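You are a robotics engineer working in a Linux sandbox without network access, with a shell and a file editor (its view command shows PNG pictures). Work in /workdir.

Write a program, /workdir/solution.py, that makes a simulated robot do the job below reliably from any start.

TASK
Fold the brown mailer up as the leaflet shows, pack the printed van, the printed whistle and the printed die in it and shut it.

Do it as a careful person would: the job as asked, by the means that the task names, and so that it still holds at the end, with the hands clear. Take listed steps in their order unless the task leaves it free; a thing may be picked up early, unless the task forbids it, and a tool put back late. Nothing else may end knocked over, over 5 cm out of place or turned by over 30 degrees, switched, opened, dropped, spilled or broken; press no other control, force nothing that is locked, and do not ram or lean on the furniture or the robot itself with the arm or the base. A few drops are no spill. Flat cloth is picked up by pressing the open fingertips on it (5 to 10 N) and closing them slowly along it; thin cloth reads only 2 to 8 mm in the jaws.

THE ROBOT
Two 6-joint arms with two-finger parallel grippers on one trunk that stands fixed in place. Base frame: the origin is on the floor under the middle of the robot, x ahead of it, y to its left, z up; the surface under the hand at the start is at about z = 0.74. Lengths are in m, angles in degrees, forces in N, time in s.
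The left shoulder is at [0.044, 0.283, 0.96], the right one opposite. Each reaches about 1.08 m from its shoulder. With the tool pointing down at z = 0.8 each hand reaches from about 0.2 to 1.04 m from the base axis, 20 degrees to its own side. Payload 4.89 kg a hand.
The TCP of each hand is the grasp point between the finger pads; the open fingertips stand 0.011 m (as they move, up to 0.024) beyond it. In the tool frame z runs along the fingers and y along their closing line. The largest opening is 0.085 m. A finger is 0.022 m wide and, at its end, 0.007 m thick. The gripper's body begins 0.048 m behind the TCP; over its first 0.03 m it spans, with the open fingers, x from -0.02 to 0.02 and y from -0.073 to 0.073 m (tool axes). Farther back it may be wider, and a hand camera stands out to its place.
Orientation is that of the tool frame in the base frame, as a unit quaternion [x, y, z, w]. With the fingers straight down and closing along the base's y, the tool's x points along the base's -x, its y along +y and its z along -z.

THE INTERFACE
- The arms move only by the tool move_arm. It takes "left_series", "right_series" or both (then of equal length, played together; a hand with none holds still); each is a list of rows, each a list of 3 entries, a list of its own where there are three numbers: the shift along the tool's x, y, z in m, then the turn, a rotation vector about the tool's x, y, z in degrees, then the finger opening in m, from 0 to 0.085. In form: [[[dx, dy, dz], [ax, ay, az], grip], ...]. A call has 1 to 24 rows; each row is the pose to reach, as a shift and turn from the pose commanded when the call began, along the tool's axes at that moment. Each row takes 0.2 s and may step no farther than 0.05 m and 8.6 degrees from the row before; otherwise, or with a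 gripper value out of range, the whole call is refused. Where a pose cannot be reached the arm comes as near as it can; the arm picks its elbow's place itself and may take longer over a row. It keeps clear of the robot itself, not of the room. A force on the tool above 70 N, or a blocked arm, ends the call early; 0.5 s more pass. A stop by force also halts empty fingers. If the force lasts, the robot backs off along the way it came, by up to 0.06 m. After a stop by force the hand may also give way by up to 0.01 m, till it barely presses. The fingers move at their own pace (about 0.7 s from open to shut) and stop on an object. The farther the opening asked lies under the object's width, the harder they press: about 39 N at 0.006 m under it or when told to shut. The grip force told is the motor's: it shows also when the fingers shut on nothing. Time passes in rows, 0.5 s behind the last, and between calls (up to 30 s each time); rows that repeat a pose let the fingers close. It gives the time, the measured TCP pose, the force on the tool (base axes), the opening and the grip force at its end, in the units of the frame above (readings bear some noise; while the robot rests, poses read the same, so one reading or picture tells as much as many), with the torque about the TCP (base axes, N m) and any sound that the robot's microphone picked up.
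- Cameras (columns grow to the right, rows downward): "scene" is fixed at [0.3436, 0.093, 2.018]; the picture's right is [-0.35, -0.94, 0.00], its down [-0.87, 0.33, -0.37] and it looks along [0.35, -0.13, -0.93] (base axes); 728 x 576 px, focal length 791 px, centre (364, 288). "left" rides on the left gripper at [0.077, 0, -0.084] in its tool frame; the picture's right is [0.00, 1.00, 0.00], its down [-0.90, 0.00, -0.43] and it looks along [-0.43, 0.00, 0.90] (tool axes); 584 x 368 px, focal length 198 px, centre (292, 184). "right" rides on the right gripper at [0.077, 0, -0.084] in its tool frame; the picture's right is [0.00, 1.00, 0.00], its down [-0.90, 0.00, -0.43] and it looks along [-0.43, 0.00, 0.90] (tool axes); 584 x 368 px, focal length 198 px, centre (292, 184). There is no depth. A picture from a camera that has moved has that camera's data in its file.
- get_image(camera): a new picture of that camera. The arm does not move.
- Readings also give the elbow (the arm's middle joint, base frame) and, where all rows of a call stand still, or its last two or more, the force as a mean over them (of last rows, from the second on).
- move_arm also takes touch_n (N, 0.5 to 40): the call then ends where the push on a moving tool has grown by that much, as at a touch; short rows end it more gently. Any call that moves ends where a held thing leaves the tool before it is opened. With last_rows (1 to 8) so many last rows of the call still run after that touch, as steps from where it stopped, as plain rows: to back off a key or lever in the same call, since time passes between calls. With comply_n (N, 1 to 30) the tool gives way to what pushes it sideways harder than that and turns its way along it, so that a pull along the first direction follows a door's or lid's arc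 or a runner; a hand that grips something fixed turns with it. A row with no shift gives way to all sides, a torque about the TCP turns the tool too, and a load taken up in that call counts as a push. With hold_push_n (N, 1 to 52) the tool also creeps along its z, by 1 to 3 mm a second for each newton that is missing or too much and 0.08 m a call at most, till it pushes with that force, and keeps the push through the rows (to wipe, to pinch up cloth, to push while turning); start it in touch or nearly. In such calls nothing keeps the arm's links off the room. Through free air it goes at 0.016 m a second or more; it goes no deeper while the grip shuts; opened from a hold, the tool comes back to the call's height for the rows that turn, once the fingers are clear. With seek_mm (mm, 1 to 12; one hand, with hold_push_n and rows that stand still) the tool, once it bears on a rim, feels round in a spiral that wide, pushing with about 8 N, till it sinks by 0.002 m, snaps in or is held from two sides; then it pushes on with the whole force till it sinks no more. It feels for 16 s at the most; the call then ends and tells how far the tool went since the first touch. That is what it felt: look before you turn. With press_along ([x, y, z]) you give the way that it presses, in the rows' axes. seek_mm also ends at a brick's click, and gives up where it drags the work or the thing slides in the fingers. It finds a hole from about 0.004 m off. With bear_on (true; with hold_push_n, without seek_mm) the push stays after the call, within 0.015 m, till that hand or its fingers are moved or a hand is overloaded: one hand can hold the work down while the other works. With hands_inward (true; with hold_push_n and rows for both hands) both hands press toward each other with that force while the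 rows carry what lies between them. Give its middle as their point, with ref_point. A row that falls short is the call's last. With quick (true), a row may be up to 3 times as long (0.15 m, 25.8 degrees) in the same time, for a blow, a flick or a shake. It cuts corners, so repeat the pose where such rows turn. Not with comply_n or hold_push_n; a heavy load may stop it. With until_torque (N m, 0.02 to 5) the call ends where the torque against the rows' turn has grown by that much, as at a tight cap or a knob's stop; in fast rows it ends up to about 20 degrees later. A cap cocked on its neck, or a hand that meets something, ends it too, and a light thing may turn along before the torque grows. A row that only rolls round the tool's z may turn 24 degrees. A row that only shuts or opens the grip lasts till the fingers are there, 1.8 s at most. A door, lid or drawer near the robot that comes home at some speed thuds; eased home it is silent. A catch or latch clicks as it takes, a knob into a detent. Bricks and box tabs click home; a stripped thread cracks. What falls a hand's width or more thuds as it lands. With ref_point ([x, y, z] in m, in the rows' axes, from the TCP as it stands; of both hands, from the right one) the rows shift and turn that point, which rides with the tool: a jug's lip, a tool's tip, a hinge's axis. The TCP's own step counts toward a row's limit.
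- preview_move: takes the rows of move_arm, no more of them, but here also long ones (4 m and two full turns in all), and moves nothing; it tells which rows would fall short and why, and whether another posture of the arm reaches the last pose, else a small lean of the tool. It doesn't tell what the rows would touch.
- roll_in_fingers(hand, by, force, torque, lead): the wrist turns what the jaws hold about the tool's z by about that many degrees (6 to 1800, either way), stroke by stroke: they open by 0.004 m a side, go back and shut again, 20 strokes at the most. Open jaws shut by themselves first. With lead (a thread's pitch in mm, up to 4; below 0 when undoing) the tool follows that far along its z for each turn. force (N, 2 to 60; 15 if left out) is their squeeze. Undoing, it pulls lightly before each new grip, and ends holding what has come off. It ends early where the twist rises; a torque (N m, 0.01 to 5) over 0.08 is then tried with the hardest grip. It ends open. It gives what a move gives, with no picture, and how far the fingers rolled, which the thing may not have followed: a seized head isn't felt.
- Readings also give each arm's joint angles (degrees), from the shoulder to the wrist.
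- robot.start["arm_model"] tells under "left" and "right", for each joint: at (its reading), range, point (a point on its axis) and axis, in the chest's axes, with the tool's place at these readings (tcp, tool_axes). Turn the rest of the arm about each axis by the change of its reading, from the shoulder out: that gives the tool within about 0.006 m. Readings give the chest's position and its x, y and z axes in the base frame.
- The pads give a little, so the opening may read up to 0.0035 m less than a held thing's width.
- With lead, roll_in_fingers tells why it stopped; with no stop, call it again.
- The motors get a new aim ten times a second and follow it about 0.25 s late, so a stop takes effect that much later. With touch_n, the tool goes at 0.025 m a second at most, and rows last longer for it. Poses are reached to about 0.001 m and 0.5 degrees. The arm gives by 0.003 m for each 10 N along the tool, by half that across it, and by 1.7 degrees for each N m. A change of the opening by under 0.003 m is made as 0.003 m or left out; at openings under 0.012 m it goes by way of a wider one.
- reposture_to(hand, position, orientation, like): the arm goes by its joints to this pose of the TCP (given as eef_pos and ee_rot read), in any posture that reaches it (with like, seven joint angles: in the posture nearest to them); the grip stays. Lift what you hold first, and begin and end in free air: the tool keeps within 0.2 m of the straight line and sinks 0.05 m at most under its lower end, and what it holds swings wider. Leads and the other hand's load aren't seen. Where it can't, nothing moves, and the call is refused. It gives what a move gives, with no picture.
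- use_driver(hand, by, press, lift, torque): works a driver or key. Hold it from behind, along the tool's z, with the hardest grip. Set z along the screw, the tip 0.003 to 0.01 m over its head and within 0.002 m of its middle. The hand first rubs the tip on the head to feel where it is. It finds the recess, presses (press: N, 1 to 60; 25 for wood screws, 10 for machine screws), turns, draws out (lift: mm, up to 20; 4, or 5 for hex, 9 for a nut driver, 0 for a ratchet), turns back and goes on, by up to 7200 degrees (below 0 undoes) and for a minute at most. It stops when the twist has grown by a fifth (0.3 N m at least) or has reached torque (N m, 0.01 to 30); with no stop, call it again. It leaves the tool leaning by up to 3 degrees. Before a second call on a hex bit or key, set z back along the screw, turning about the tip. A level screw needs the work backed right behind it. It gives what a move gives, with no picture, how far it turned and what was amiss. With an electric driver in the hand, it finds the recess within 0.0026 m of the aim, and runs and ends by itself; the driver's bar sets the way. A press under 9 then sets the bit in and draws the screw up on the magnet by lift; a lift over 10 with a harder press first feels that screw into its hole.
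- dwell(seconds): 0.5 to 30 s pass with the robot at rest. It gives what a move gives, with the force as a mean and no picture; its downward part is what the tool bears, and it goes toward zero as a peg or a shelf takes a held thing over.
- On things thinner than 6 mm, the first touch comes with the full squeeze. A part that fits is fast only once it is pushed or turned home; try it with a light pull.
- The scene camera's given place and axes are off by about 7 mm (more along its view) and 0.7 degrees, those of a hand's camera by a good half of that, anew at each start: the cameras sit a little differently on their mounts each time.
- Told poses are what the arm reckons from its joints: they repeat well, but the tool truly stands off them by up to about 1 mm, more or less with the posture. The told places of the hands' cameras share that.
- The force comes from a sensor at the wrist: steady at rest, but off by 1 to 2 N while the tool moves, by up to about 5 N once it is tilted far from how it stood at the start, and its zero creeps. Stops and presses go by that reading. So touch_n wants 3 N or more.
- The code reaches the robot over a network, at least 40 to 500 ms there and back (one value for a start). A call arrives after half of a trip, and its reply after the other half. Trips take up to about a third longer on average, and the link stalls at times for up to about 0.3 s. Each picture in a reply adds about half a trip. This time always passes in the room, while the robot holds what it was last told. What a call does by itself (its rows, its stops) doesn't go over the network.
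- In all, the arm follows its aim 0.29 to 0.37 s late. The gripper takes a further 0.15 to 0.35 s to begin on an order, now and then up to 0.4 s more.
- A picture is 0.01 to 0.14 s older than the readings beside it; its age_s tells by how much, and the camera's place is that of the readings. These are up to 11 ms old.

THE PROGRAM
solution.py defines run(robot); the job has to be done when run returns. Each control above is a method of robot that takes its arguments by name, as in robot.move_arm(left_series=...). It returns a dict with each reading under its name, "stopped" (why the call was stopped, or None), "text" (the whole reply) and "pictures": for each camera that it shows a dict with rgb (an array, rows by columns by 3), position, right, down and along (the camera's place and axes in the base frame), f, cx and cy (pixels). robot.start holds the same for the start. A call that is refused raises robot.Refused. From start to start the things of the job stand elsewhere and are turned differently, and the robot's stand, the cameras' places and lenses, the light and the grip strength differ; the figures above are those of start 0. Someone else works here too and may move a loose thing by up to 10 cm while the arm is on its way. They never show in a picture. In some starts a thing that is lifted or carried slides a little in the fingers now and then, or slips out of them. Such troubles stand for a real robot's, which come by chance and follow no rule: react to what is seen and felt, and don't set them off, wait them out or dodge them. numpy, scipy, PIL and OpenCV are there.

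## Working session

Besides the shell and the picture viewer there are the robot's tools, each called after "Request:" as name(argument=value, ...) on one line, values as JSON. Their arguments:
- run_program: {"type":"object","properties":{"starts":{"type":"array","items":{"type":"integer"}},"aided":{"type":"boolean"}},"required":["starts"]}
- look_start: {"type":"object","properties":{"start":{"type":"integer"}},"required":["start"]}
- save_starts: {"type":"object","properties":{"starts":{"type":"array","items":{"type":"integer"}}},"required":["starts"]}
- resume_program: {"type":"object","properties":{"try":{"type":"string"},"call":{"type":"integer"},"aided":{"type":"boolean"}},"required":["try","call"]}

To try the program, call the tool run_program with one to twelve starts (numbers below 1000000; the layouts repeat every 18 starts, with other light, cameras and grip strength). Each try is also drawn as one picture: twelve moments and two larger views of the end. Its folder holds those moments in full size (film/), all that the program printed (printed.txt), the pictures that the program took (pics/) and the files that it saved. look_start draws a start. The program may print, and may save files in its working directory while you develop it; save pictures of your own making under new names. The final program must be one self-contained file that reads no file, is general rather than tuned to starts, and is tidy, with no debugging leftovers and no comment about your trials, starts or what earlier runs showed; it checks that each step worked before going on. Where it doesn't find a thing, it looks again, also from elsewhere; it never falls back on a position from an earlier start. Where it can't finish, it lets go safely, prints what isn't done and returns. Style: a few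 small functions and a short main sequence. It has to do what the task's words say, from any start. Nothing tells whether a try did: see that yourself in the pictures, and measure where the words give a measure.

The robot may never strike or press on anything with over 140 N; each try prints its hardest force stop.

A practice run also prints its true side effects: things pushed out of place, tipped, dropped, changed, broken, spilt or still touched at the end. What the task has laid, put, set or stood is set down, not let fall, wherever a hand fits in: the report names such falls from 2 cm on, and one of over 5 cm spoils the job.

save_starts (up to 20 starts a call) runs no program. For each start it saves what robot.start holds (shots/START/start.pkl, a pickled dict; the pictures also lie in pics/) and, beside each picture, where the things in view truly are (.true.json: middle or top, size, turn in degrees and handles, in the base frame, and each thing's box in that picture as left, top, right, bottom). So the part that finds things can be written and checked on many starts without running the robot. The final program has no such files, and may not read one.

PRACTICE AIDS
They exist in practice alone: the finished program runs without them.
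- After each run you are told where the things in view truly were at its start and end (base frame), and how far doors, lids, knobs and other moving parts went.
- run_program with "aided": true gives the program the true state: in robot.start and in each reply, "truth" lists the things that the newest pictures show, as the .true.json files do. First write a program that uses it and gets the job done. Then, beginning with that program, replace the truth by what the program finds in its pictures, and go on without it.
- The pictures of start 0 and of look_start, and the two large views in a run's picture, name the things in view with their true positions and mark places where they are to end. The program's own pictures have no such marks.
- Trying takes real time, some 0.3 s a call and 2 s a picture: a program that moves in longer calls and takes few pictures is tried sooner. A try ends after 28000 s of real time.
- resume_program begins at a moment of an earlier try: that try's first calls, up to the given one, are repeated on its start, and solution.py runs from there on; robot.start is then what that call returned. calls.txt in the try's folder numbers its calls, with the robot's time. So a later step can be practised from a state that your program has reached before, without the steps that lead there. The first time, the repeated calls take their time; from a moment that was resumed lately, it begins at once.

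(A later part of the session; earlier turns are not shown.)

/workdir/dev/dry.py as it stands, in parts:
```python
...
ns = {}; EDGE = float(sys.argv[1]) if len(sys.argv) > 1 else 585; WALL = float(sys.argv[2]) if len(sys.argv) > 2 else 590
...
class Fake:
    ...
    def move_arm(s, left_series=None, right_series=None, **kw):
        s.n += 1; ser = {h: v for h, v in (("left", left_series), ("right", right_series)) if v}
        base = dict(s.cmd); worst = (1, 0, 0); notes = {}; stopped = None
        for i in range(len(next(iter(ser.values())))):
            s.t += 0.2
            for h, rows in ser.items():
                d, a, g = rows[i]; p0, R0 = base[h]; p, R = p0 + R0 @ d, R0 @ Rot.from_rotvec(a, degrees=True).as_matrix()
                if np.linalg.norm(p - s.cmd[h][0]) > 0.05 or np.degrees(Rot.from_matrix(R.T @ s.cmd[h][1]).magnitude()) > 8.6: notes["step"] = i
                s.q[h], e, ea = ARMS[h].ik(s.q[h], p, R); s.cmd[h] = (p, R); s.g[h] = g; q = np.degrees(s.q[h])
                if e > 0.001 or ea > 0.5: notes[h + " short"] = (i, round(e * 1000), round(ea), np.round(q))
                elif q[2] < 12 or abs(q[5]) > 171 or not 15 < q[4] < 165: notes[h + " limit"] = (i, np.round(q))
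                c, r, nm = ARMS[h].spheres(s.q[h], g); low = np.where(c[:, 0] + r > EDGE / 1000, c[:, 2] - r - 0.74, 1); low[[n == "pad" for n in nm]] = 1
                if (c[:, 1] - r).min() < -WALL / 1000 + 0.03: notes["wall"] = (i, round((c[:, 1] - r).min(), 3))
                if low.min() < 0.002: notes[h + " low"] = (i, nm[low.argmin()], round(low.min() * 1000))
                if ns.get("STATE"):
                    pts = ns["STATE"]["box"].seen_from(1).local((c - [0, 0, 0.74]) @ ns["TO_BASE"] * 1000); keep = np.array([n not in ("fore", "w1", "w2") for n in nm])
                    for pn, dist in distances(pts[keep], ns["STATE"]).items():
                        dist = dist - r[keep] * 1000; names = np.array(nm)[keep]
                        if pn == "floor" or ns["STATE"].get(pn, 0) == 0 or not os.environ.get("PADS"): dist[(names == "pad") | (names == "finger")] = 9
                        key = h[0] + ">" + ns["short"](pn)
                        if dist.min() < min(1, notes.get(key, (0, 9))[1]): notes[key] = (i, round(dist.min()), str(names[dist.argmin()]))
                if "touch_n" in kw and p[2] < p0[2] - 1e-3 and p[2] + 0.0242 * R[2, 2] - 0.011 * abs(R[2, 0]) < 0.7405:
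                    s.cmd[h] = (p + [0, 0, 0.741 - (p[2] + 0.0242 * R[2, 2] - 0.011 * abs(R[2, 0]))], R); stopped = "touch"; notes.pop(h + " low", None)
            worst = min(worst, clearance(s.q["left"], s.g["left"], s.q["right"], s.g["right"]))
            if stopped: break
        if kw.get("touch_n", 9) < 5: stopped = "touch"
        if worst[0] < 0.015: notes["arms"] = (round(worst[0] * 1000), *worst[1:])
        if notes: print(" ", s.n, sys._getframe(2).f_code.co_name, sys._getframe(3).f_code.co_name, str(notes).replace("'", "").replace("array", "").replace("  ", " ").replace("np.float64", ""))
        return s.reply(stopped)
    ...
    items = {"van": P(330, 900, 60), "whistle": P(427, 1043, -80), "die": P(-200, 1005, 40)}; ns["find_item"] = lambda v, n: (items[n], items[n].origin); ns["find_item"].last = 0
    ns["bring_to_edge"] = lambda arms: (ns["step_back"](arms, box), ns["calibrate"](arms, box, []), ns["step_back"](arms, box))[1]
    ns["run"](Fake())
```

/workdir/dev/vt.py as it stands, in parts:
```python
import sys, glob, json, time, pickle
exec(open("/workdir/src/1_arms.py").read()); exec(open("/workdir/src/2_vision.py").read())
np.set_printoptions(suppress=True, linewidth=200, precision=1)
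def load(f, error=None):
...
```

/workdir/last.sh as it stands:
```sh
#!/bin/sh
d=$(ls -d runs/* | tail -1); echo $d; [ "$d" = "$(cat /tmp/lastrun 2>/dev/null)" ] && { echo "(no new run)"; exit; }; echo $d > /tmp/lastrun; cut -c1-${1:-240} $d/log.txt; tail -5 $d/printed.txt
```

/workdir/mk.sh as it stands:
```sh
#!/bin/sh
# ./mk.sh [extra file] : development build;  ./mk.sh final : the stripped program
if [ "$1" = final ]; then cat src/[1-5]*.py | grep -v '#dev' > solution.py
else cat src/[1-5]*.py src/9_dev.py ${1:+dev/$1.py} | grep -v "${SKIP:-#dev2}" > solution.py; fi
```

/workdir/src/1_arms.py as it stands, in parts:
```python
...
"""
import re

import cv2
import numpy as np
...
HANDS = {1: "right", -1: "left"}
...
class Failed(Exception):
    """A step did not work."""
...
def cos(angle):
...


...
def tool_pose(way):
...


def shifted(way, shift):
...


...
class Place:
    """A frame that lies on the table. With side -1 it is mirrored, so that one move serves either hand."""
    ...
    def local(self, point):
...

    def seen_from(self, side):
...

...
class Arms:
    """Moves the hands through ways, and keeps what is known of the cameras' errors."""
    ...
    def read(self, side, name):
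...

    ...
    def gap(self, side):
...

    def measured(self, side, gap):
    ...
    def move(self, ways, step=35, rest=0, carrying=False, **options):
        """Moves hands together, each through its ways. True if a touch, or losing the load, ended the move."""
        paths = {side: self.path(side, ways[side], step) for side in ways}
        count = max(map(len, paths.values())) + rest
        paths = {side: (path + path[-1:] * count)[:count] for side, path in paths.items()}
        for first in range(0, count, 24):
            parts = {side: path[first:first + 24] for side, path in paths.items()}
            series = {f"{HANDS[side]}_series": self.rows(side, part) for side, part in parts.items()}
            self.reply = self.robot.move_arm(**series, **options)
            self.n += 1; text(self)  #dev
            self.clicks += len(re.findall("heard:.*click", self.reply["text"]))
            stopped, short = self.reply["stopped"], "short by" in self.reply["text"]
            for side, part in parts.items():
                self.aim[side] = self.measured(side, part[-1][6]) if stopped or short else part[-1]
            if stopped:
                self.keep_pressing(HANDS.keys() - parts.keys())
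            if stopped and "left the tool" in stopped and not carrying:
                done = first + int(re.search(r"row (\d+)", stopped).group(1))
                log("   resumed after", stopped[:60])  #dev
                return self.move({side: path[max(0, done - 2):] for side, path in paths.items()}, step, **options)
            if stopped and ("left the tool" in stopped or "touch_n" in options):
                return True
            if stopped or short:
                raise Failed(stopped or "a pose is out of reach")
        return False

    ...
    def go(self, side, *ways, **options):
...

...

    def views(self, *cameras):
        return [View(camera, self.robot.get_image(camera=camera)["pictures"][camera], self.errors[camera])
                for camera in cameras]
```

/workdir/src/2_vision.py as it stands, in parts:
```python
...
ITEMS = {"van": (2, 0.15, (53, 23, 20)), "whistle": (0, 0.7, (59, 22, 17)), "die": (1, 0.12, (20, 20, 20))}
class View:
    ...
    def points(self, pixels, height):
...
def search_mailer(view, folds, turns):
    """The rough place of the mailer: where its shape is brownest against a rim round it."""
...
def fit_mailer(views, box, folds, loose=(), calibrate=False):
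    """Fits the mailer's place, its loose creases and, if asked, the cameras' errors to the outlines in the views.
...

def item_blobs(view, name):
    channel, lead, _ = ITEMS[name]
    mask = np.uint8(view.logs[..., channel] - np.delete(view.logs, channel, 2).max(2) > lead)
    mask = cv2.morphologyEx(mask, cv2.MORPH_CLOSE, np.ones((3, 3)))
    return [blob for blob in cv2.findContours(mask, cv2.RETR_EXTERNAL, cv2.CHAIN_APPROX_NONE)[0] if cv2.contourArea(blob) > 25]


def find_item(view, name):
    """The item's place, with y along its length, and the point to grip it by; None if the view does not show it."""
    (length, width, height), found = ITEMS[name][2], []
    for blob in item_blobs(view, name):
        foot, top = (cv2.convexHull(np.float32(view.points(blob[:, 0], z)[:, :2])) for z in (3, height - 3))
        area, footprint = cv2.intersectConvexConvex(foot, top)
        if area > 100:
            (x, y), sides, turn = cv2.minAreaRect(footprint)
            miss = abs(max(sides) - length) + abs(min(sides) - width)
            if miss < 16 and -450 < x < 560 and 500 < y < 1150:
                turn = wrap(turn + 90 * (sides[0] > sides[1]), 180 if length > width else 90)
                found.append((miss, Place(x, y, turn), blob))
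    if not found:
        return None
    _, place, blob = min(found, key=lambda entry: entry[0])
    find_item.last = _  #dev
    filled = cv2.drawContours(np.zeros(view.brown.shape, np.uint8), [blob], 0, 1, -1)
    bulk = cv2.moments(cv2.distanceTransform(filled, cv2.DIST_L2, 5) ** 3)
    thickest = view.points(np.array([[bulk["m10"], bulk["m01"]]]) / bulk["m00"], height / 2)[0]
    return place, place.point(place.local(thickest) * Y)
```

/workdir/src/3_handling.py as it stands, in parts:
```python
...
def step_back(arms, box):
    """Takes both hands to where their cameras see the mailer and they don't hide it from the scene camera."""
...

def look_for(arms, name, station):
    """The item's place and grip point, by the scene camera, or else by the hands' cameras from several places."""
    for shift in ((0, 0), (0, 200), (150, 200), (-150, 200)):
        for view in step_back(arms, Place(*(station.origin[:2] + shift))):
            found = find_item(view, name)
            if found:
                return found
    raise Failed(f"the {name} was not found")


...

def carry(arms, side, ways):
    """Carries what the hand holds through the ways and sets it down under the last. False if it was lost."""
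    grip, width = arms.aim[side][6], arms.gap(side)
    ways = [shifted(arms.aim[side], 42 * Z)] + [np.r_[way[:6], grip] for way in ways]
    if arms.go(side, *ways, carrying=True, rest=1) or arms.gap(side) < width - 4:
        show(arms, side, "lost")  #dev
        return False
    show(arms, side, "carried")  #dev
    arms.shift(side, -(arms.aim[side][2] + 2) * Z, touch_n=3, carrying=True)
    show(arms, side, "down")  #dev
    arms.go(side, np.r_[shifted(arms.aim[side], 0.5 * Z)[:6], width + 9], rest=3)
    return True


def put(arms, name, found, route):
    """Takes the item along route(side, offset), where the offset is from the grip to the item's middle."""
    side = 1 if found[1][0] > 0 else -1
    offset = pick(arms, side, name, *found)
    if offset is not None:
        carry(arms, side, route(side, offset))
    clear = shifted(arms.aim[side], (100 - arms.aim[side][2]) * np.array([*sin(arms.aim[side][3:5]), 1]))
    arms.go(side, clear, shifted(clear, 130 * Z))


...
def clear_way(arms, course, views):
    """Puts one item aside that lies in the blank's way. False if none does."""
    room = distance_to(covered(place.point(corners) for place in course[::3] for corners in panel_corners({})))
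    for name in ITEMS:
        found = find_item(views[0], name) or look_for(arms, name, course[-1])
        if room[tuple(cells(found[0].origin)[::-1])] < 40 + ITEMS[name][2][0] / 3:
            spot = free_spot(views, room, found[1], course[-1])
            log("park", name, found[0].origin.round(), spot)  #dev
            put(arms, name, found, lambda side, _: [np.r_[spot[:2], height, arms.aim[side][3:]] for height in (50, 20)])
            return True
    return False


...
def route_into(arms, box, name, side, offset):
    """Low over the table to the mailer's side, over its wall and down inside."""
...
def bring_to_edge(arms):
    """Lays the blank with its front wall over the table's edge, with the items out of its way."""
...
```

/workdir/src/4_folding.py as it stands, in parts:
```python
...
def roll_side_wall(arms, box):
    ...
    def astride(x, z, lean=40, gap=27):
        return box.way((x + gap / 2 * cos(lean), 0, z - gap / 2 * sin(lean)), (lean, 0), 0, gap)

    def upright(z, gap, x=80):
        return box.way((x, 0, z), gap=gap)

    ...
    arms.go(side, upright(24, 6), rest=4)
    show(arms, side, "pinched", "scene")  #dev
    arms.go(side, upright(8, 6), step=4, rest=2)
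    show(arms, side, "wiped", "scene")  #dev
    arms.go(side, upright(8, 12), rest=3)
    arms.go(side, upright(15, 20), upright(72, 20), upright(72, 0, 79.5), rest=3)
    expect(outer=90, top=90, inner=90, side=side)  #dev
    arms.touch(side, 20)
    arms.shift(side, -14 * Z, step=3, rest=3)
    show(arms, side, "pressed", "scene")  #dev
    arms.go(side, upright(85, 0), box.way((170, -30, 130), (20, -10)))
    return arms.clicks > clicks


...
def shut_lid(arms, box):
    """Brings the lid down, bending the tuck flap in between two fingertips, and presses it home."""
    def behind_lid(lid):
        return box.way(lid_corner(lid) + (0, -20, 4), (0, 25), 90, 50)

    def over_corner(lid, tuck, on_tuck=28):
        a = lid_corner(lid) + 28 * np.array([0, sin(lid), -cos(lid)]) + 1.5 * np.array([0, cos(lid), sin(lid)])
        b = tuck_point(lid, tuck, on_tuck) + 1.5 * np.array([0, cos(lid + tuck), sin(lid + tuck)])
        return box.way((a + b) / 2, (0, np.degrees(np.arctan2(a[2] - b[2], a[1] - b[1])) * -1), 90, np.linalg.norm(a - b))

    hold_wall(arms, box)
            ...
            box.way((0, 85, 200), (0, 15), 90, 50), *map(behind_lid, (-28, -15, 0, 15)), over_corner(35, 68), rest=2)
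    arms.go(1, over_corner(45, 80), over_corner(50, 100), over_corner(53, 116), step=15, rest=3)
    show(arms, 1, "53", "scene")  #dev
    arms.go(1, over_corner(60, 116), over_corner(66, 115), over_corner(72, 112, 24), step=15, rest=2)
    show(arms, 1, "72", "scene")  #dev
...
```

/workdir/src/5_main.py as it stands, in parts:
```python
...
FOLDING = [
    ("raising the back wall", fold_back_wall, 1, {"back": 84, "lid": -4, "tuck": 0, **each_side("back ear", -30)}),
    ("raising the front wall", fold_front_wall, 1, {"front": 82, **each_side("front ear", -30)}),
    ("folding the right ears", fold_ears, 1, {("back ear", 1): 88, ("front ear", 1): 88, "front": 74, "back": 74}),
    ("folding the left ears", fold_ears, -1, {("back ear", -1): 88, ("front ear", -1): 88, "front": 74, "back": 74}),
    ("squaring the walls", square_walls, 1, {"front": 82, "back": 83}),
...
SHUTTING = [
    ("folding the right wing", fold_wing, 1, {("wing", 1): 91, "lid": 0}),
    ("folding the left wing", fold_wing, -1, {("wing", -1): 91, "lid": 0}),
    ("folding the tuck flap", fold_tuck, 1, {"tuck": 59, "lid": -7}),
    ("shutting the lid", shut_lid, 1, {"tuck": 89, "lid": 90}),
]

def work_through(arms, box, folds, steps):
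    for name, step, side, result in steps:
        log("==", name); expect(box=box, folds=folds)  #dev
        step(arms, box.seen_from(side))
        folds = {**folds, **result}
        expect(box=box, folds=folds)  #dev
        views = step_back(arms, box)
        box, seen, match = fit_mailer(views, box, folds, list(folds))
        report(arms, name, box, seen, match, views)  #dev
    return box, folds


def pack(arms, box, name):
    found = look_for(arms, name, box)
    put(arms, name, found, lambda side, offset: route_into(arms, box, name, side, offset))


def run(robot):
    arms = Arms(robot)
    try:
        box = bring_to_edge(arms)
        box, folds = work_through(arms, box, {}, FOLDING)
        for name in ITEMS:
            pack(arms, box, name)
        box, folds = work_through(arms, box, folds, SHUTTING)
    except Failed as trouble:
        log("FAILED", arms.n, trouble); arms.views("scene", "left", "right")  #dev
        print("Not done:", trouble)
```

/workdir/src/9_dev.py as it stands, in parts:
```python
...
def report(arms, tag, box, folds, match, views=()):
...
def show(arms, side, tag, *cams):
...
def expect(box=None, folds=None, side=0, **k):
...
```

```bash
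cd /workdir && sed -n '46,200p' runs/039_start7/log.txt | grep -A1 "SEEN" | grep -v "^--" | cut -c1-190; ls runs/039_start7/pics | grep png | sed -n '38,110p' | tr '\n' ' '
```

```text
[112] t=214.2 SEEN [ 22.2 697. ] 0.8 m=0.83 b=81 l=0 t=-0 rbe=-36 lbe=-37
     true bw=159? lbe=-71? l=-29? rbe=-35 tf=-1? | 23 697 1 tilt 0
[127] t=245.9 SEEN [ 22.4 699.5] 1.2 m=0.88 b=82 l=-1 t=-0 rbe=-36 lbe=-36 f=86 rfe=-28 lfe=-29
     true bw=82? fw=155? lbe=-35 lfe=-27 rbe=-35? rfe=-27 tf=-1? | 23 699 1 tilt 0
[151] t=305.1 SEEN [ 21.9 699.2] 1.2 m=0.89 b=80 l=-1 t=-0 rbe=96 lbe=-36 f=75 rfe=89 lfe=-28
     true bw=79? fw=72? lbe=-34? lfe=-27 rbe=91 rfe=91 tf=-1? | 23 698 1 tilt 0
[174] t=362.5 SEEN [ 22.1 699.4] 1.2 m=0.87 b=67 l=-3 t=1 rbe=95 lbe=92 f=76 rfe=89 lfe=89
     true bw=65? fw=73? lbe=87 lfe=92 rbe=91? rfe=91 tf=-1? | 23 699 1 tilt 0
[188] t=392.8 SEEN [ 22.  699.8] 1.3 m=0.91 b=83 l=-8 t=0 rbe=95 lbe=92 f=86 rfe=84 lfe=88
     true bw=65? fw=73? lbe=87 lfe=92 rbe=91? rfe=91 tf=-1? | 22 699 1 tilt 0
[222] t=458.2 SEEN [ 22.8 700.8] 1.3 m=0.86 b=83 l=-7 t=-0 rbe=94 lbe=91 f=85 rfe=83 lfe=89 ro=51 rt=46 ri=88
     true bw=82? fw=83? lbe=87 lfe=91 l=-6? rbe=92? rfe=89 riw=71 row=50 rwt=27 tf=-1? | 23 699 1 tilt 0
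[259] t=530.2 SEEN [ 21.7 701.6] 1.3 m=0.63 b=83 l=-8 t=0 rbe=92 lbe=97 f=85 rfe=93 lfe=90 ro=98 rt=90 ri=90 lo=97 lt=88 li=90
     true bw=81? fw=82? lbe=87 lfe=89 liw=62 low=50 lwt=43 l=-6? rbe=90? rfe=89 riw=70 row=44 rwt=27 tf=-1? | 22 700 1 tilt 0
[323] t=651.1 SEEN [ 21.5 690.2] 0.9 m=0.69 b=79 l=7 t=-12 rbe=90 lbe=95 f=84 rfe=84 lfe=100 ro=58 rt=40 ri=82 lo=98 lt=90 li=90 rw=98
     true bw=72? fw=82? lbe=87 lfe=89 liw=61 low=42 lwt=42 l=18? rbe=90? rfe=89 riw=70 rlw=93 row=50 rwt=27 tf=-1? | 22 688 1 tilt 0
[334] t=681.0 SEEN [ 21.2 682.5] 0.6 m=0.68 b=81 l=8 t=-12 rbe=90 lbe=93 f=85 rfe=84 lfe=96 ro=56 rt=43 ri=82 lo=97 lt=90 li=90 rw=97 lw=98
     true bw=75? fw=82? lbe=87 lfe=89 liw=61 llw=93 low=48 lwt=43 l=16? rbe=90? rfe=89 riw=70 rlw=93 row=50 rwt=27 tf=-1? | 22 681 1 tilt 0
[349] t=714.6 SEEN [ 23.9 683.1] 0.7 m=0.67 b=84 l=-3 t=57 rbe=93 lbe=88 f=86 rfe=85 lfe=88 ro=77 rt=89 ri=91 lo=87 lt=89 li=90 rw=97 lw=98
     true bw=75? fw=82? lbe=87? lfe=91 liw=62 llw=93 low=42 lwt=43 l=16? rbe=90 rfe=88 riw=70 rlw=93 row=50 rwt=27 tf=-1? | 25 682 1 tilt 0
130_scene.png 136_scene.png 137_left.png 138_right.png 148_scene.png 152_scene.png 153_left.png 154_right.png 167_scene.png 174_scene.png 179_scene.png 180_left.png 181_right.png 192_scene.png 199_scene.png 204_scene.png 205_left.png 206_right.png 219_scene.png 220_left.png 221_right.png 236_scene.png 240_scene.png 245_scene.png 250_scene.png 254_scene.png 255_left.png 256_right.png 272_scene.png 276_scene.png 283_scene.png 288_scene.png 292_scene.png 293_left.png 294_right.png 296_scene.png 297_left.png 298_right.png 301_right.png 303_right.png 314_scene.png 315_left.png 316_right.png 319_right.png 321_right.png 333_scene.png 334_left.png 335_right.png 338_left.png 340_left.png 355_scene.png 359_scene.png 360_left.png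 361_right.png 366_scene.png 370_scene.png 371_left.png 372_right.png 385_scene.png 386_left.png 387_right.png 398_scene.png 400_scene.png 404_scene.png 405_left.png 406_right.png 
```

```bash
cd /workdir && cat > dev/hyp.py <<'EOF'
exec(open('/workdir/dev/vt.py').read())
for f in ('3_handling','4_folding','5_main'): exec(open(f'/workdir/src/{f}.py').read())
E={'scene': [0.74, 0.32, 10.55, 0.69, 0.28, 0.19], 'left': [0.37, 3.24, 0.79, -0.35, -0.15, 0.6], 'right': [-1.5, -1.4, 2.79, -0.17, -0.02, 0.28]}
def views(d,n): return [load(f'{d}/pics/{n+k:03d}_{c}.png', np.array(E[c])) for k,c in enumerate(('scene','left','right'))]
states=[{}]
for s in FOLDING+SHUTTING: states.append({**states[-1],**s[3]})
def half(a,b): return {k:(a.get(k,0)+b[k])/2 for k in b}
def test(d,n,k,box):
    vs=views(d,n); row=[]; t=time.time()
    for name,f in (('-1',states[k-1]),('-h',half(states[k-1],states[k])),('0',states[k]))+((('+h',half(states[k],states[k+1])),('+1',states[k+1])) if k+1<len(states) else ()):
        b,seen,m=fit_mailer(vs,box,f,list(f)); row.append(f"{name}:{m:.2f}/{max([abs(seen[q]-f[q]) for q in f]+[0]):.0f}")
    print(n,k,*row,f"{(time.time()-t)/len(row):.1f}s")
if __name__=='__main__':
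    for n,k in ((136,1),(152,2),(179,3),(204,4),(219,5),(254,5),(292,6)): test('runs/039_start7',n,k,Place(22,699,1))
    fs=sorted(int(f.split('/')[-1][:3]) for f in glob.glob('runs/047_start7/pics/*_scene.png') if glob.glob(f[:-13]+f"{int(f[-13:-10])+2:03d}_right.png") and glob.glob(f[:-13]+f"{int(f[-13:-10])+1:03d}_left.png")); print(fs)
    for n,k,b in zip([fs[0]]+fs[-4:],(7,8,9,10,10),((21,702,2),(21,703,2),(21,705,2),(29,711,3),(35,711,3))): test('runs/047_start7',n,k,Place(*b))
EOF
python dev/hyp.py
```

```text
136 1 -1:0.52/0 -h:0.61/42 0:0.83/7 +h:0.83/46 +1:0.65/32 0.3s
152 2 -1:0.67/6 -h:0.79/23 0:0.87/6 +h:0.81/12 +1:0.78/13 0.4s
179 3 -1:0.83/28 -h:0.87/6 0:0.88/8 +h:0.84/52 +1:0.85/30 0.4s
204 4 -1:0.82/28 -h:0.87/62 0:0.87/7 +h:0.87/12 +1:0.83/37 0.4s
219 5 -1:0.91/12 -h:0.91/8 0:0.91/7 +h:0.76/45 +1:0.78/10 0.4s
254 5 -1:0.72/11 -h:0.71/10 0:0.71/10 +h:0.88/20 +1:0.86/44 0.4s
292 6 -1:0.52/6 -h:0.70/17 0:0.55/8 +h:0.73/10 +1:0.63/8 0.5s
[306, 310, 327, 346, 372, 383, 398, 420]
306 7 -1:0.71/29 -h:0.74/20 0:0.87/9 +h:0.80/9 +1:0.79/17 0.6s
372 8 -1:0.83/8 -h:0.90/50 0:0.90/8 +h:0.85/8 +1:0.85/26 0.6s
383 9 -1:0.82/9 -h:0.84/9 0:0.91/9 +h:0.90/29 +1:0.81/10 0.6s
398 10 -1:0.84/17 -h:0.89/28 0:0.89/9 +h:0.64/11 +1:0.76/12 0.6s
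420 10 -1:0.68/11 -h:0.72/27 0:0.68/13 +h:0.95/25 +1:0.76/7 0.6s
```

```bash
cd /workdir && python - <<'EOF'
def sub(path, old, new):
    s=open(path).read(); assert s.count(old)==1, (path, old, s.count(old)); open(path,'w').write(s.replace(old,new))
sub('src/4_folding.py','''    arms.shift(side, -14 * Z, step=3, rest=3)
    show(arms, side, "pressed", "scene")  #dev
''','''    for _ in range(2):
        arms.shift(side, -10 * Z, step=3, rest=3)
        show(arms, side, "pressed", "scene")  #dev
        arms.shift(side, 10 * Z, rest=5)
''')
sub('src/4_folding.py','''over_corner(45, 80), over_corner(50, 100), over_corner(53, 116), step=15''','''over_corner(45, 80), over_corner(50, 105), over_corner(53, 125), step=15''')
sub('src/4_folding.py','''over_corner(60, 116), over_corner(66, 115), over_corner(72, 112, 24), step''','''over_corner(60, 125), over_corner(66, 123), over_corner(72, 118, 24), step''')
sub('src/1_arms.py','''            self.reply = self.robot.move_arm(**series, **options)
''','''            try:
                self.reply = self.robot.move_arm(**series, **options)
            except self.robot.Refused as refusal:
                raise Failed(f"a move was refused: {refusal}") from refusal
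''')
sub('src/1_arms.py','''    def views(self, *cameras):''','''    def withdraw(self):
        """Lets go and draws both hands straight back from whatever they were doing."""
        for side in HANDS:
            with suppress(Failed):
                way = self.measured(side, min(self.gap(side) + 10, 85))
                self.go(side, way, way, shifted(way, -max(90, 170 - way[2]) * tool_pose(way)[1][:, 2]), step=15)

    def views(self, *cameras):''')
sub('src/1_arms.py','import re\n','import re\nfrom contextlib import suppress\n')
sub('src/2_vision.py','''def item_blobs(view, name):''','''def recognise(views, box, states):
    """The mailer's place and creases, starting from each of the states in turn; the first is the likeliest."""
    for guess in (lambda folds: box, lambda folds: search_mailer(views[0], folds, box.turn + np.arange(-45, 46, 5))):
        fits = [fit_mailer(views, guess(folds), folds, list(folds)) for folds in states]
        best = np.argmax([match + 0.03 * (k == 0) for k, (_, _, match) in enumerate(fits)])
        log("   fits", [round(f[2], 2) for f in fits])  #dev
        if fits[best][2] > 0.7:
            return fits[best][:2]
    return None


def item_blobs(view, name):''')
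sub('src/2_vision.py','''def find_item(view, name):''','''def lies_inside(views, box, name):
    """Whether a view shows the item between the mailer's walls."""
    spots = [box.local(view.points(blob[:, 0], 15)).mean(0) for view in views for blob in item_blobs(view, name)]
    log("   inside?", name, [s[:2].round().tolist() for s in spots if abs(s[0]) < 120 and abs(s[1]) < 90])  #dev
    return any(abs(x) < 70 and abs(y) < 48 for x, y, _ in spots)


def find_item(view, name):''')
sub('src/3_handling.py','''def look_for(arms, name, station):
    """The item's place and grip point, by the scene camera, or else by the hands' cameras from several places."""
    for shift in ((0, 0), (0, 200), (150, 200), (-150, 200)):
        for view in step_back(arms, Place(*(station.origin[:2] + shift))):
            found = find_item(view, name)
            if found:
                return found
''','''def inspect(arms, box, states):
    """The mailer's place and creases, and the views that show them."""
    for shift in ((0, 0), (0, -40), (0, 40)):
        views = step_back(arms, Place(*(box.origin[:2] + shift), box.turn))
        found = recognise(views, box, states)
        if found:
            report(arms, "", *found, 1)  #dev
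            return (*found, views)
    raise Failed("the mailer is not to be seen in any shape that it should have")


def look_for(arms, name, station, views):
    """The item's place and grip point, from the views at hand, or else from new ones at several places."""
    for shift in (None, (0, 0), (0, 200), (150, 200), (-150, 200)):
        for view in step_back(arms, Place(*(station.origin[:2] + shift))) if shift else views:
            found = find_item(view, name)
            if found:
                return found
''')
sub('src/3_handling.py','find_item(views[0], name) or look_for(arms, name, course[-1])','look_for(arms, name, course[-1], views)')
s=open('src/3_handling.py').read()
a=s.index('def carry('); b=s.index('def put(')
s=s[:a]+'''def carry(arms, side, ways):
    """Carries what the hand holds through the ways and sets it down where they end, or where the hand is stopped."""
    grip, width = arms.aim[side][6], arms.gap(side)
    with suppress(Failed):
        arms.go(side, shifted(arms.aim[side], 42 * Z), *[np.r_[way[:6], grip] for way in ways], carrying=True, rest=1)
    show(arms, side, "carried")  #dev
    if arms.gap(side) > width - 7:
        arms.shift(side, -(arms.aim[side][2] + 2) * Z, touch_n=3, carrying=True)
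        show(arms, side, "down")  #dev
        arms.go(side, np.r_[shifted(arms.aim[side], 0.5 * Z)[:6], width + 9], rest=3)


'''+s[b:]
open('src/3_handling.py','w').write(s)
s=open('src/5_main.py').read()
s=s[:s.index('def work_through')]+'''def work_through(arms, box, folds, steps):
    """Does each step, and again until the pictures show its creases as they should be."""
    for name, step, side, result in steps:
        before, folds = folds, {**folds, **result}
        halfway = {crease: (before.get(crease, 0) + angle) / 2 for crease, angle in folds.items()}
        for _ in range(3):
            log("==", name); expect(box=box, folds=before)  #dev
            try:
                step(arms, box.seen_from(side))
            except Failed as trouble:
                log("TROUBLE", arms.n, trouble)  #dev
                print(f"Trouble in {name}: {trouble}")
                arms.withdraw()
            expect(box=box, folds=folds)  #dev
            box, seen, _ = inspect(arms, box, [folds, halfway, before])
            if all(abs(seen.get(crease, 0) - angle) < 20 for crease, angle in result.items()):
                break
        else:
            raise Failed(f"{name} did not work")
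    return box, folds


def pack(arms, box, folds):
    """Puts the items in one by one, until the pictures show them all inside."""
    for _ in range(9):
        box, _, views = inspect(arms, box, [folds])
        name = next((name for name in ITEMS if not lies_inside(views, box, name)), None)
        if name is None:
            return box
        put(arms, name, look_for(arms, name, box, views), lambda side, offset: route_into(arms, box, name, side, offset))
    raise Failed(f"the {name} could not be packed")


def run(robot):
    arms = Arms(robot)
    to_do = ["folding the mailer up", "packing it", "shutting it"]
    try:
        box, folds = work_through(arms, bring_to_edge(arms), {}, FOLDING)
        to_do.pop(0)
        box = pack(arms, box, folds)
        to_do.pop(0)
        work_through(arms, box, folds, SHUTTING)
        log("DONE")  #dev
    except Failed as trouble:
        log("FAILED", arms.n, trouble); arms.views("scene", "left", "right")  #dev
        arms.withdraw()
        print(f"Not done: {', '.join(to_do)} ({trouble}).")
'''
open('src/5_main.py','w').write(s)
s=open('dev/dry.py').read()
s=s.replace('''    ns["bring_to_edge"] =''','''    seen = {}; ns["lies_inside"] = lambda v, b, n: seen.setdefault(n, [False]).append(1) or len(seen[n]) > 2
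    _roll = ns["roll_side_wall"]; ns["roll_side_wall"] = lambda *a: _roll(*a) or True
    ns["bring_to_edge"] =''')
open('dev/dry.py','w').write(s)
EOF
./mk.sh; python dev/dry.py 585 590 | cut -c1-220; python - <<'EOF'
exec(open('/workdir/dev/hyp.py').read().split("if __name__")[0])
log=print
for n in (310,327,346,372,383,398):
    vs=views('runs/047_start7',n); print(n,[lies_inside(vs,Place(21,703,2),k) for k in ITEMS])
EOF
```

```text
== raising the back wall
  15 go shift {l>f: (0, -2, knuckle)}
== raising the front wall
  34 go shift {l>l: (0, -2, block)}
== folding the right ears
  48 go fold_ears {arms: (12, palm, link)}
  49 go fold_ears {arms: (12, palm, link)}
  52 go fold_ears {arms: (12, palm, link)}
  53 go fold_ears {arms: (12, palm, link)}
  54 go fold_ears {arms: (12, palm, link)}
== folding the left ears
  66 go fold_ears {arms: (12, link, palm)}
  67 go fold_ears {arms: (12, link, palm)}
  70 go fold_ears {arms: (12, link, palm)}
  71 go fold_ears {arms: (12, link, palm)}
  72 go fold_ears {arms: (12, link, palm)}
== squaring the walls
  81 go square_walls {r>t: (17, -22, palm), r>l: (17, -24, palm), r>rw: (17, -24, palm)}
== rolling the right wall over
  99 go roll_side_wall {arms: (13, block, link)}
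  100 go roll_side_wall {arms: (14, block, link)}
  104 go roll_side_wall {arms: (12, block, link)}
  105 go shift {arms: (14, block, link)}
  106 go shift {arms: (13, block, link)}
  107 go shift {arms: (14, block, link)}
  108 go shift {arms: (13, block, link)}
  109 go shift {arms: (14, block, link)}
== rolling the left wall over
  117 go shift {r>l: (0, 0, link), r>rt: (0, 1, link), r>ri: (0, 1, link), r>rw: (0, 0, link)}
  126 go roll_side_wall {l>lw: (19, -5, block), l>l: (19, -4, block), l>t: (19, -1, block), arms: (13, link, block)}
  127 go roll_side_wall {l>l: (3, -2, block), l>t: (0, 0, block), l>lw: (3, -2, block), arms: (14, link, block)}
  128 go roll_side_wall {l>l: (0, -2, block), l>lw: (0, -2, block)}
  129 go roll_side_wall {l>l: (6, -3, block), l>lw: (6, -5, block)}
  130 go roll_side_wall {l>l: (3, -3, block), l>lw: (3, -5, block)}
  131 go roll_side_wall {l>l: (0, -3, block), l>lw: (0, -5, block), arms: (12, link, block)}
  132 go shift {arms: (14, link, block)}
  133 go shift {arms: (13, link, block)}
  134 go shift {arms: (14, link, block)}
  135 go shift {arms: (13, link, block)}
  136 go shift {arms: (14, link, block)}
  159 go carry {r>rt: (0, 0, link), r>ri: (0, 0, link)}
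  177 go carry {r>lt: (0, 0, link), r>li: (0, 0, link)}
== folding the right wing
== folding the left wing
== folding the tuck flap
  222 go shift {l>lw: (0, 1, link)}
== shutting the lid
   inside? van []
   inside? whistle []
   inside? die []
310 [False, False, False]
   inside? van [[18.0, 11.0], [20.0, 12.0], [18.0, 13.0]]
   inside? whistle []
   inside? die []
327 [True, False, False]
   inside? van [[18.0, 11.0], [21.0, 12.0], [17.0, 13.0]]
   inside? whistle [[-21.0, 7.0], [-22.0, 8.0], [-20.0, 10.0]]
   inside? die []
346 [True, True, False]
   inside? van [[19.0, 12.0], [22.0, 17.0], [18.0, 15.0]]
   inside? whistle [[-21.0, 8.0], [-21.0, 10.0], [-21.0, 12.0]]
   inside? die [[3.0, -25.0], [11.0, -14.0], [1.0, -13.0]]
372 [True, True, True]
   inside? van [[19.0, 14.0], [23.0, 19.0], [18.0, 17.0]]
   inside? whistle [[-21.0, 10.0], [-21.0, 12.0], [-20.0, 14.0]]
   inside? die [[3.0, -23.0], [11.0, -12.0], [1.0, -12.0]]
383 [True, True, True]
   inside? van [[25.0, 20.0], [29.0, 25.0], [24.0, 24.0]]
   inside? whistle [[-14.0, 15.0], [-14.0, 17.0], [-14.0, 20.0]]
   inside? die [[11.0, -18.0], [18.0, -7.0]]
398 [True, True, True]
```

```bash
cd /workdir && python - <<'EOF'
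def sub(path, old, new):
    s=open(path).read(); assert s.count(old)==1, (path, old, s.count(old)); open(path,'w').write(s.replace(old,new))
sub('src/4_folding.py','box.way((x + gap / 2 * cos(lean), 0, z - gap','box.way((x + gap / 2 * cos(lean), -6, z - gap')
sub('src/4_folding.py','return box.way((x, 0, z), gap=gap)','return box.way((x, -6, z), gap=gap)')
EOF
./mk.sh; cat > dev/sum.py <<'EOF'
"""sum.py first_run [last]: the unusual lines of each run's log"""
import sys, glob, re
lo = int(sys.argv[1]); hi = int(sys.argv[2]) if len(sys.argv) > 2 else 9999
for d in sorted(glob.glob("/workdir/runs/*")):
    n = int(d.split("/")[-1].split("_")[0])
    if not lo <= n <= hi: continue
    try: L = open(d + "/log.txt").read().split("\n")
    except OSError: print(d.split("/")[-1], "no log:", open(d + "/printed.txt").read()[-300:]); continue
    steps = [l[3:] for l in L if l.startswith("== ")]; again = [s for k, s in enumerate(steps) if k and s == steps[k - 1]]
    fits = [eval(l.split("fits")[1].replace("np.float64", "")) for l in L if l.startswith("   fits")]
    print(d.split("/")[-1], "DONE" if "DONE" in L else "NOT DONE", "slides", sum(" slid r" in l for l in L), "parks", sum(l.startswith("park") for l in L), "grips", sum("gripped" in l for l in L),
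          "rolls", sum(" rolled " in l for l in L), "clicks", sum("click" in l and "heard" in l for l in L), "again", again, "min fit", min([max(f) for f in fits] + [9]))
    for l in L:
        if re.search("TROUBLE|FAILED|thud|crack", l): print("    ", l[:200])
    print("    ", [l for l in L if l.startswith("     true")][-1:][0][9:170] if any(l.startswith("     true") for l in L) else [l for l in L if "SEEN" in l][-1][:200], open(d + "/printed.txt").read()[-300:].strip())
EOF
```

```text
(no output)
```

Request:
run_program(starts=[108,110,113,117], aided=true)

```text
start 108: the program ran to its end; ended at 603 s after 305 calls; force stops 1, the hardest at 70 N; side effects: none; picture: runs/048_start108/film.png
truly, at the start (base frame, m): brown mailer middle [0.727, 0.006, 0.741], turned -66.0 degrees; printed van middle [0.736, -0.26, 0.75], turned 167.0 degrees; brown mailer inside top [0.73, 0.007, 0.743], turned -66.0 degrees; printed whistle middle [0.915, -0.212, 0.748], turned -3.0 degrees; printed die middle [1.008, 0.144, 0.75], turned -16.0 degrees; nozzle middle [0.775, 0.335, 0.761], turned -90.0 degrees; nozzle holder middle [0.771, 0.335, 0.749], turned -90.0 degrees; brown mailer left inner wall middle [0.656, 0.167, 0.741], turned to -0.0 degrees (shut 90.0, open 0.0); silicone sock middle [0.715, 0.47, 0.757], turned 0.0 degrees; brown mailer right inner wall middle [0.797, -0.156, 0.741], turned to -0.0 degrees (shut 90.0, open 0.0); brown mailer right front ear middle [0.695, -0.12, 0.741], turned to -0.0 degrees (shut 90.0, open 0.0); brown mailer left wall top middle [0.668, 0.138, 0.741], turned to -0.0 degrees (shut 90.0, open 0.0); brown mailer right wall top middle [0.785, -0.127, 0.741], turned to -0.0 degrees (shut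 90.0, open 0.0); brown mailer left back ear middle [0.758, 0.131, 0.741], turned to 0.0 degrees (shut 90.0, open 0.0); brown mailer left outer wall middle [0.681, 0.109, 0.741], turned to -0.0 degrees (shut 90.0, open 0.0); brown mailer right outer wall middle [0.772, -0.097, 0.741], turned to -0.0 degrees (shut 90.0, open 0.0)
truly, at the end (base frame, m): brown mailer middle [0.658, -0.009, 0.741], turned -91.0 degrees; printed van middle [0.732, -0.344, 0.75], turned 172.0 degrees; brown mailer inside top [0.662, -0.009, 0.743], turned -91.0 degrees; printed whistle middle [0.915, -0.212, 0.748], turned -3.0 degrees; printed die middle [1.008, 0.144, 0.75], turned -16.0 degrees; brown mailer right inner wall middle [0.656, -0.103, 0.802], turned to 69.4 degrees (shut 90.0, open 0.0); brown mailer right wall top middle [0.656, -0.13, 0.789], turned to 40.6 degrees (shut 90.0, open 0.0); brown mailer left lid wing middle [0.734, 0.083, 0.847], turned to 0.0 degrees (shut 90.0, open 0.0); brown mailer right lid wing middle [0.731, -0.104, 0.847], turned to 0.0 degrees (shut 90.0, open 0.0); brown mailer left front ear middle [0.626, 0.07, 0.772], turned to 92.4 degrees (shut 90.0, open 0.0); brown mailer right front ear middle [0.623, -0.09, 0.772], turned to 88.0 degrees (shut 90.0, open 0.0); brown mailer right outer wall middle [0.656, -0.111, 0.764], turned to 49.9 degrees (shut 90.0, open 0.0); brown mailer left inner wall middle [0.66, 0.167, 0.742], turned to -0.1 degrees (shut 90.0, open 0.0); brown mailer left wall top middle [0.66, 0.136, 0.742], turned to 0.1 degrees (shut 90.0, open 0.0); brown mailer tuck flap middle [0.753, -0.011, 0.919], turned to -0.6 degrees (shut 90.0, open 0.0); brown mailer left back ear middle [0.693, 0.071, 0.773], turned to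 87.2 degrees (shut 90.0, open 0.0)
truly, parts that move: brown mailer left inner wall turns from 90 (shut) to 0 (open) degrees: -0 at the start, -0.1 to -0 on the way, -0.1 at the end; brown mailer right inner wall turns from 90 (shut) to 0 (open) degrees: -0 at the start, -0 to 121.5 on the way, 69.4 at the end; brown mailer right front ear turns from 90 (shut) to 0 (open) degrees: -0 at the start, -57.3 to 167.9 on the way, 88 at the end; brown mailer left wall top turns from 90 (shut) to 0 (open) degrees: -0 at the start, -0 to 0.6 on the way, 0.1 at the end; brown mailer right wall top turns from 90 (shut) to 0 (open) degrees: -0 at the start, -0 to 68.6 on the way, 40.6 at the end; brown mailer left back ear turns from 90 (shut) to 0 (open) degrees: 0 at the start, -34.7 to 162.1 on the way, 87.2 at the end; brown mailer left outer wall turns from 90 (shut) to 0 (open) degrees: -0 at the start, -0 to 0.4 on the way, 0 at the end; brown mailer right outer wall turns from 90 (shut) to 0 (open) degrees: -0 at the start, -0.1 to 91.5 on the way, 49.9 at the end
Trouble in raising the back wall: the right hand found nothing to press on
Trouble in rolling the right wall over: stopped in row 20 (left hand): the force on the tool passed its limit at 70 N (the readings are from after the stop); the commanded pose is now the measured one
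Trouble in rolling the right wall over: the right hand found nothing to press on
Trouble in rolling the right wall over: the right hand found nothing to press on
Not done: folding the mailer up, packing it, shutting it (rolling the right wall over did not work).

start 110: the program ran to its end; ended at 535 s after 278 calls; force stops 1, the hardest at 70 N; side effects: none; picture: runs/048_start110/film.png
truly, at the start (base frame, m): brown mailer middle [0.763, 0.078, 0.741], turned -107.0 degrees; printed van middle [0.825, -0.125, 0.75], turned -96.0 degrees; brown mailer inside top [0.767, 0.077, 0.743], turned -107.0 degrees; printed whistle middle [0.935, -0.259, 0.748], turned -44.0 degrees; printed die middle [1.004, 0.273, 0.75], turned 161.0 degrees; brown mailer left front ear middle [0.718, 0.2, 0.741], turned to -0.0 degrees (shut 90.0, open 0.0); brown mailer front wall middle [0.687, 0.102, 0.741], turned to 0.0 degrees (shut 90.0, open 0.0); brown mailer left outer wall middle [0.797, 0.186, 0.741], turned to -0.0 degrees (shut 90.0, open 0.0); brown mailer left wall top middle [0.807, 0.217, 0.741], turned to -0.0 degrees (shut 90.0, open 0.0); brown mailer left inner wall middle [0.816, 0.247, 0.741], turned to -0.0 degrees (shut 90.0, open 0.0); nozzle middle [0.775, 0.385, 0.761], turned -90.0 degrees; brown mailer right front ear middle [0.657, 0.004, 0.741], turned to -0.0 degrees (shut 90.0, open 0.0); brown mailer right inner wall middle [0.711, -0.09, 0.741], turned to -0.0 degrees (shut 90.0, open 0.0); nozzle holder middle [0.771, 0.385, 0.749], turned -90.0 degrees; brown mailer right wall top middle [0.72, -0.06, 0.741], turned to -0.0 degrees (shut 90.0, open 0.0); brown mailer left back ear middle [0.869, 0.152, 0.741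], turned to 0.0 degrees (shut 90.0, open 0.0)
truly, at the end (base frame, m): brown mailer middle [0.66, -0.02, 0.741], turned -93.0 degrees; printed van middle [0.856, -0.26, 0.75], turned -97.0 degrees; brown mailer inside top [0.664, -0.02, 0.743], turned -93.0 degrees; printed whistle middle [0.935, -0.259, 0.748], turned -44.0 degrees; printed die middle [1.004, 0.273, 0.75], turned 161.0 degrees; brown mailer right inner wall middle [0.655, -0.115, 0.804], turned to 69.9 degrees (shut 90.0, open 0.0); brown mailer right wall top middle [0.654, -0.141, 0.789], turned to 37.1 degrees (shut 90.0, open 0.0); brown mailer right lid wing middle [0.731, -0.117, 0.847], turned to 0.0 degrees (shut 90.0, open 0.0); brown mailer left lid wing middle [0.74, 0.069, 0.847], turned to 0.0 degrees (shut 90.0, open 0.0); brown mailer right front ear middle [0.623, -0.099, 0.772], turned to 87.3 degrees (shut 90.0, open 0.0); brown mailer left front ear middle [0.631, 0.061, 0.772], turned to 90.2 degrees (shut 90.0, open 0.0); brown mailer right outer wall middle [0.655, -0.122, 0.764], turned to 49.8 degrees (shut 90.0, open 0.0); brown mailer left inner wall middle [0.669, 0.156, 0.742], turned to 0.0 degrees (shut 90.0, open 0.0); brown mailer left wall top middle [0.667, 0.125, 0.742], turned to 0.2 degrees (shut 90.0, open 0.0); brown mailer tuck flap middle [0.756, -0.025, 0.919], turned to -0.6 degrees (shut 90.0, open 0.0); brown mailer left back ear middle [0.699, 0.06, 0.773], turned to 85.6 degrees (shut 90.0, open 0.0)
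truly, parts that move: brown mailer left front ear turns from 90 (shut) to 0 (open) degrees: -0 at the start, -54.2 to 166 on the way, 90.2 at the end; brown mailer front wall turns from 90 (shut) to 0 (open) degrees: 0 at the start, 0 to 154.3 on the way, 81.2 at the end; brown mailer left outer wall turns from 90 (shut) to 0 (open) degrees: -0 at the start, -0 to 0.9 on the way, 0.2 at the end; brown mailer left wall top turns from 90 (shut) to 0 (open) degrees: -0 at the start, -0 to 0.5 on the way, 0.2 at the end; brown mailer left inner wall turns from 90 (shut) to 0 (open) degrees: -0 at the start, -0 to 0.1 on the way, 0 at the end; brown mailer right front ear turns from 90 (shut) to 0 (open) degrees: -0 at the start, -54.2 to 166.4 on the way, 87.3 at the end; brown mailer right inner wall turns from 90 (shut) to 0 (open) degrees: -0 at the start, -0 to 118.9 on the way, 69.9 at the end; brown mailer right wall top turns from 90 (shut) to 0 (open) degrees: -0 at the start, -0 to 68 on the way, 37.1 at the end
Trouble in rolling the right wall over: stopped in row 4 (left hand): the force on the tool passed its limit at 70 N (the readings are from after the stop); the commanded pose is now the measured one
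Trouble in rolling the right wall over: the right hand found nothing to press on
Trouble in rolling the right wall over: the right hand found nothing to press on
Not done: folding the mailer up, packing it, shutting it (rolling the right wall over did not work).

start 113: the program ran to its end; ended at 224 s after 132 calls; force stops 0; side effects: mailer on the floor; mailer right dust is still touched; picture: runs/048_start113/film.png
truly, at the start (base frame, m): brown mailer middle [0.797, 0.061, 0.741], turned 177.0 degrees; printed van middle [0.8, -0.288, 0.75], turned 127.0 degrees; brown mailer inside top [0.797, 0.057, 0.743], turned 177.0 degrees; printed whistle middle [0.882, -0.233, 0.748], turned -109.0 degrees; printed die middle [0.967, 0.199, 0.75], turned -90.0 degrees; brown mailer right inner wall middle [0.621, 0.069, 0.741], turned to -0.0 degrees (shut 90.0, open 0.0); brown mailer right front ear middle [0.698, 0.144, 0.741], turned to -0.0 degrees (shut 90.0, open 0.0); brown mailer right wall top middle [0.652, 0.067, 0.741], turned to -0.0 degrees (shut 90.0, open 0.0); brown mailer right outer wall middle [0.685, 0.066, 0.741], turned to -0.0 degrees (shut 90.0, open 0.0); brown mailer tuck flap middle [0.787, -0.173, 0.741], turned to -0.0 degrees (shut 90.0, open 0.0); brown mailer right back ear middle [0.691, -0.014, 0.741], turned to 0.0 degrees (shut 90.0, open 0.0); brown mailer front wall middle [0.8, 0.141, 0.741], turned to 0.0 degrees (shut 90.0, open 0.0); nozzle holder middle [0.771, 0.385, 0.749], turned -90.0 degrees; brown mailer right lid wing middle [0.697, -0.095, 0.741], turned to 0.0 degrees (shut 90.0, open 0.0); brown mailer lid middle [0.79, -0.098, 0.741], turned to -0.0 degrees (shut 90.0, open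 0.0); brown mailer left lid wing middle [0.883, -0.103, 0.741], turned to 0.0 degrees (shut 90.0, open 0.0)
truly, at the end (base frame, m): brown mailer middle [0.276, 0.169, 0.057], turned -100.0 degrees; printed van middle [0.774, -0.372, 0.75], turned 123.0 degrees; brown mailer inside top [0.272, 0.17, 0.057], turned -100.0 degrees; printed whistle middle [0.962, -0.284, 0.748], turned -164.0 degrees; printed die middle [0.967, 0.199, 0.75], turned -90.0 degrees
truly, parts that move: brown mailer right inner wall turns from 90 (shut) to 0 (open) degrees: -0 at the start, -0 to -0 on the way, 0 at the end; brown mailer right front ear turns from 90 (shut) to 0 (open) degrees: -0 at the start, -0 to -0 on the way, 0 at the end; brown mailer right wall top turns from 90 (shut) to 0 (open) degrees: -0 at the start, -0 to 0.5 on the way, 0.5 at the end; brown mailer right outer wall turns from 90 (shut) to 0 (open) degrees: -0 at the start, -0 to -0 on the way, -0 at the end; brown mailer tuck flap turns from 90 (shut) to 0 (open) degrees: -0 at the start, -0 to -0 on the way, 0 at the end; brown mailer right back ear turns from 90 (shut) to 0 (open) degrees: 0 at the start, -0.1 to 0 on the way, 0 at the end; brown mailer front wall turns from 90 (shut) to 0 (open) degrees: 0 at the start, -0.3 to 0.1 on the way, 0.1 at the end; brown mailer right lid wing turns from 90 (shut) to 0 (open) degrees: 0 at the start, 0 to 0.1 on the way, 0.1 at the end
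Not done: folding the mailer up, packing it, shutting it (the flat mailer was not found).

start 117: the program ran to its end; ended at 709 s after 346 calls; force stops 0; side effects: none; picture: runs/048_start117/film.png
truly, at the start (base frame, m): brown mailer middle [0.843, -0.021, 0.741], turned 132.0 degrees; printed van middle [0.861, -0.292, 0.75], turned -71.0 degrees; brown mailer inside top [0.84, -0.024, 0.743], turned 132.0 degrees; printed whistle middle [1.014, -0.343, 0.748], turned -83.0 degrees; printed die middle [0.835, 0.183, 0.75], turned 54.0 degrees; brown mailer right inner wall middle [0.725, 0.109, 0.741], turned to -0.0 degrees (shut 90.0, open 0.0); brown mailer tuck flap middle [0.669, -0.179, 0.741], turned to -0.0 degrees (shut 90.0, open 0.0); brown mailer right wall top middle [0.746, 0.086, 0.741], turned to -0.0 degrees (shut 90.0, open 0.0); nozzle middle [0.775, 0.385, 0.761], turned -90.0 degrees; brown mailer right outer wall middle [0.768, 0.062, 0.741], turned to -0.0 degrees (shut 90.0, open 0.0); nozzle holder middle [0.771, 0.385, 0.749], turned -90.0 degrees; brown mailer right back ear middle [0.716, 0.002, 0.741], turned to 0.0 degrees (shut 90.0, open 0.0); brown mailer right lid wing middle [0.662, -0.06, 0.741], turned to 0.0 degrees (shut 90.0, open 0.0); brown mailer lid middle [0.725, -0.128, 0.741], turned to -0.0 degrees (shut 90.0, open 0.0); brown mailer right front ear middle [0.833, 0.108, 0.741], turned to -0.0 degrees (shut 90.0, open 0.0); brown mailer left lid wing middle [0.787, -0.197, 0.741], turned to 0.0 degrees (shut 90.0, open 0.0)
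truly, at the end (base frame, m): brown mailer middle [0.658, -0.022, 0.741], turned -92.0 degrees; printed van middle [0.809, -0.366, 0.75], turned -77.0 degrees; brown mailer inside top [0.662, -0.022, 0.743], turned -92.0 degrees; printed whistle middle [1.014, -0.343, 0.748], turned -83.0 degrees; printed die middle [0.82, 0.252, 0.75], turned 53.0 degrees; brown mailer right wall top middle [0.653, -0.142, 0.79], turned to 42.2 degrees (shut 90.0, open 0.0); brown mailer right inner wall middle [0.654, -0.115, 0.802], turned to 68.7 degrees (shut 90.0, open 0.0); brown mailer right lid wing middle [0.728, -0.118, 0.847], turned to 0.0 degrees (shut 90.0, open 0.0); brown mailer left lid wing middle [0.736, 0.068, 0.847], turned to 0.1 degrees (shut 90.0, open 0.0); brown mailer left front ear middle [0.629, 0.059, 0.772], turned to 91.0 degrees (shut 90.0, open 0.0); brown mailer right front ear middle [0.622, -0.1, 0.772], turned to 92.1 degrees (shut 90.0, open 0.0); brown mailer right outer wall middle [0.654, -0.124, 0.764], turned to 50.3 degrees (shut 90.0, open 0.0); brown mailer left inner wall middle [0.665, 0.154, 0.742], turned to -0.1 degrees (shut 90.0, open 0.0); brown mailer left wall top middle [0.664, 0.123, 0.742], turned to 0.2 degrees (shut 90.0, open 0.0); brown mailer tuck flap middle [0.751, -0.026, 0.92], turned to -0.6 degrees (shut 90.0, open 0.0); brown mailer left back ear middle [0.696, 0.057, 0.773], turned to 88.1 degrees (shut 90.0, open 0.0)
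truly, parts that move: brown mailer right inner wall turns from 90 (shut) to 0 (open) degrees: -0 at the start, -0 to 118.2 on the way, 68.7 at the end; brown mailer tuck flap turns from 90 (shut) to 0 (open) degrees: -0 at the start, -0.8 to 10 on the way, -0.6 at the end; brown mailer right wall top turns from 90 (shut) to 0 (open) degrees: -0 at the start, -0 to 77 on the way, 42.2 at the end; brown mailer right outer wall turns from 90 (shut) to 0 (open) degrees: -0 at the start, -0.1 to 91.3 on the way, 50.3 at the end; brown mailer right back ear turns from 90 (shut) to 0 (open) degrees: 0 at the start, -72.5 to 168.8 on the way, 91.1 at the end; brown mailer right lid wing turns from 90 (shut) to 0 (open) degrees: 0 at the start, 0 to 0.1 on the way, 0 at the end; brown mailer lid turns from 90 (shut) to 0 (open) degrees: -0 at the start, -30.3 to 121.6 on the way, -3.9 at the end; brown mailer right front ear turns from 90 (shut) to 0 (open) degrees: -0 at the start, -58 to 166.8 on the way, 92.1 at the end
Trouble in rolling the right wall over: the right hand found nothing under it
Trouble in rolling the right wall over: the right hand found nothing to press on
Trouble in rolling the right wall over: the right hand found nothing to press on
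Not done: folding the mailer up, packing it, shutting it (rolling the right wall over did not work).
```

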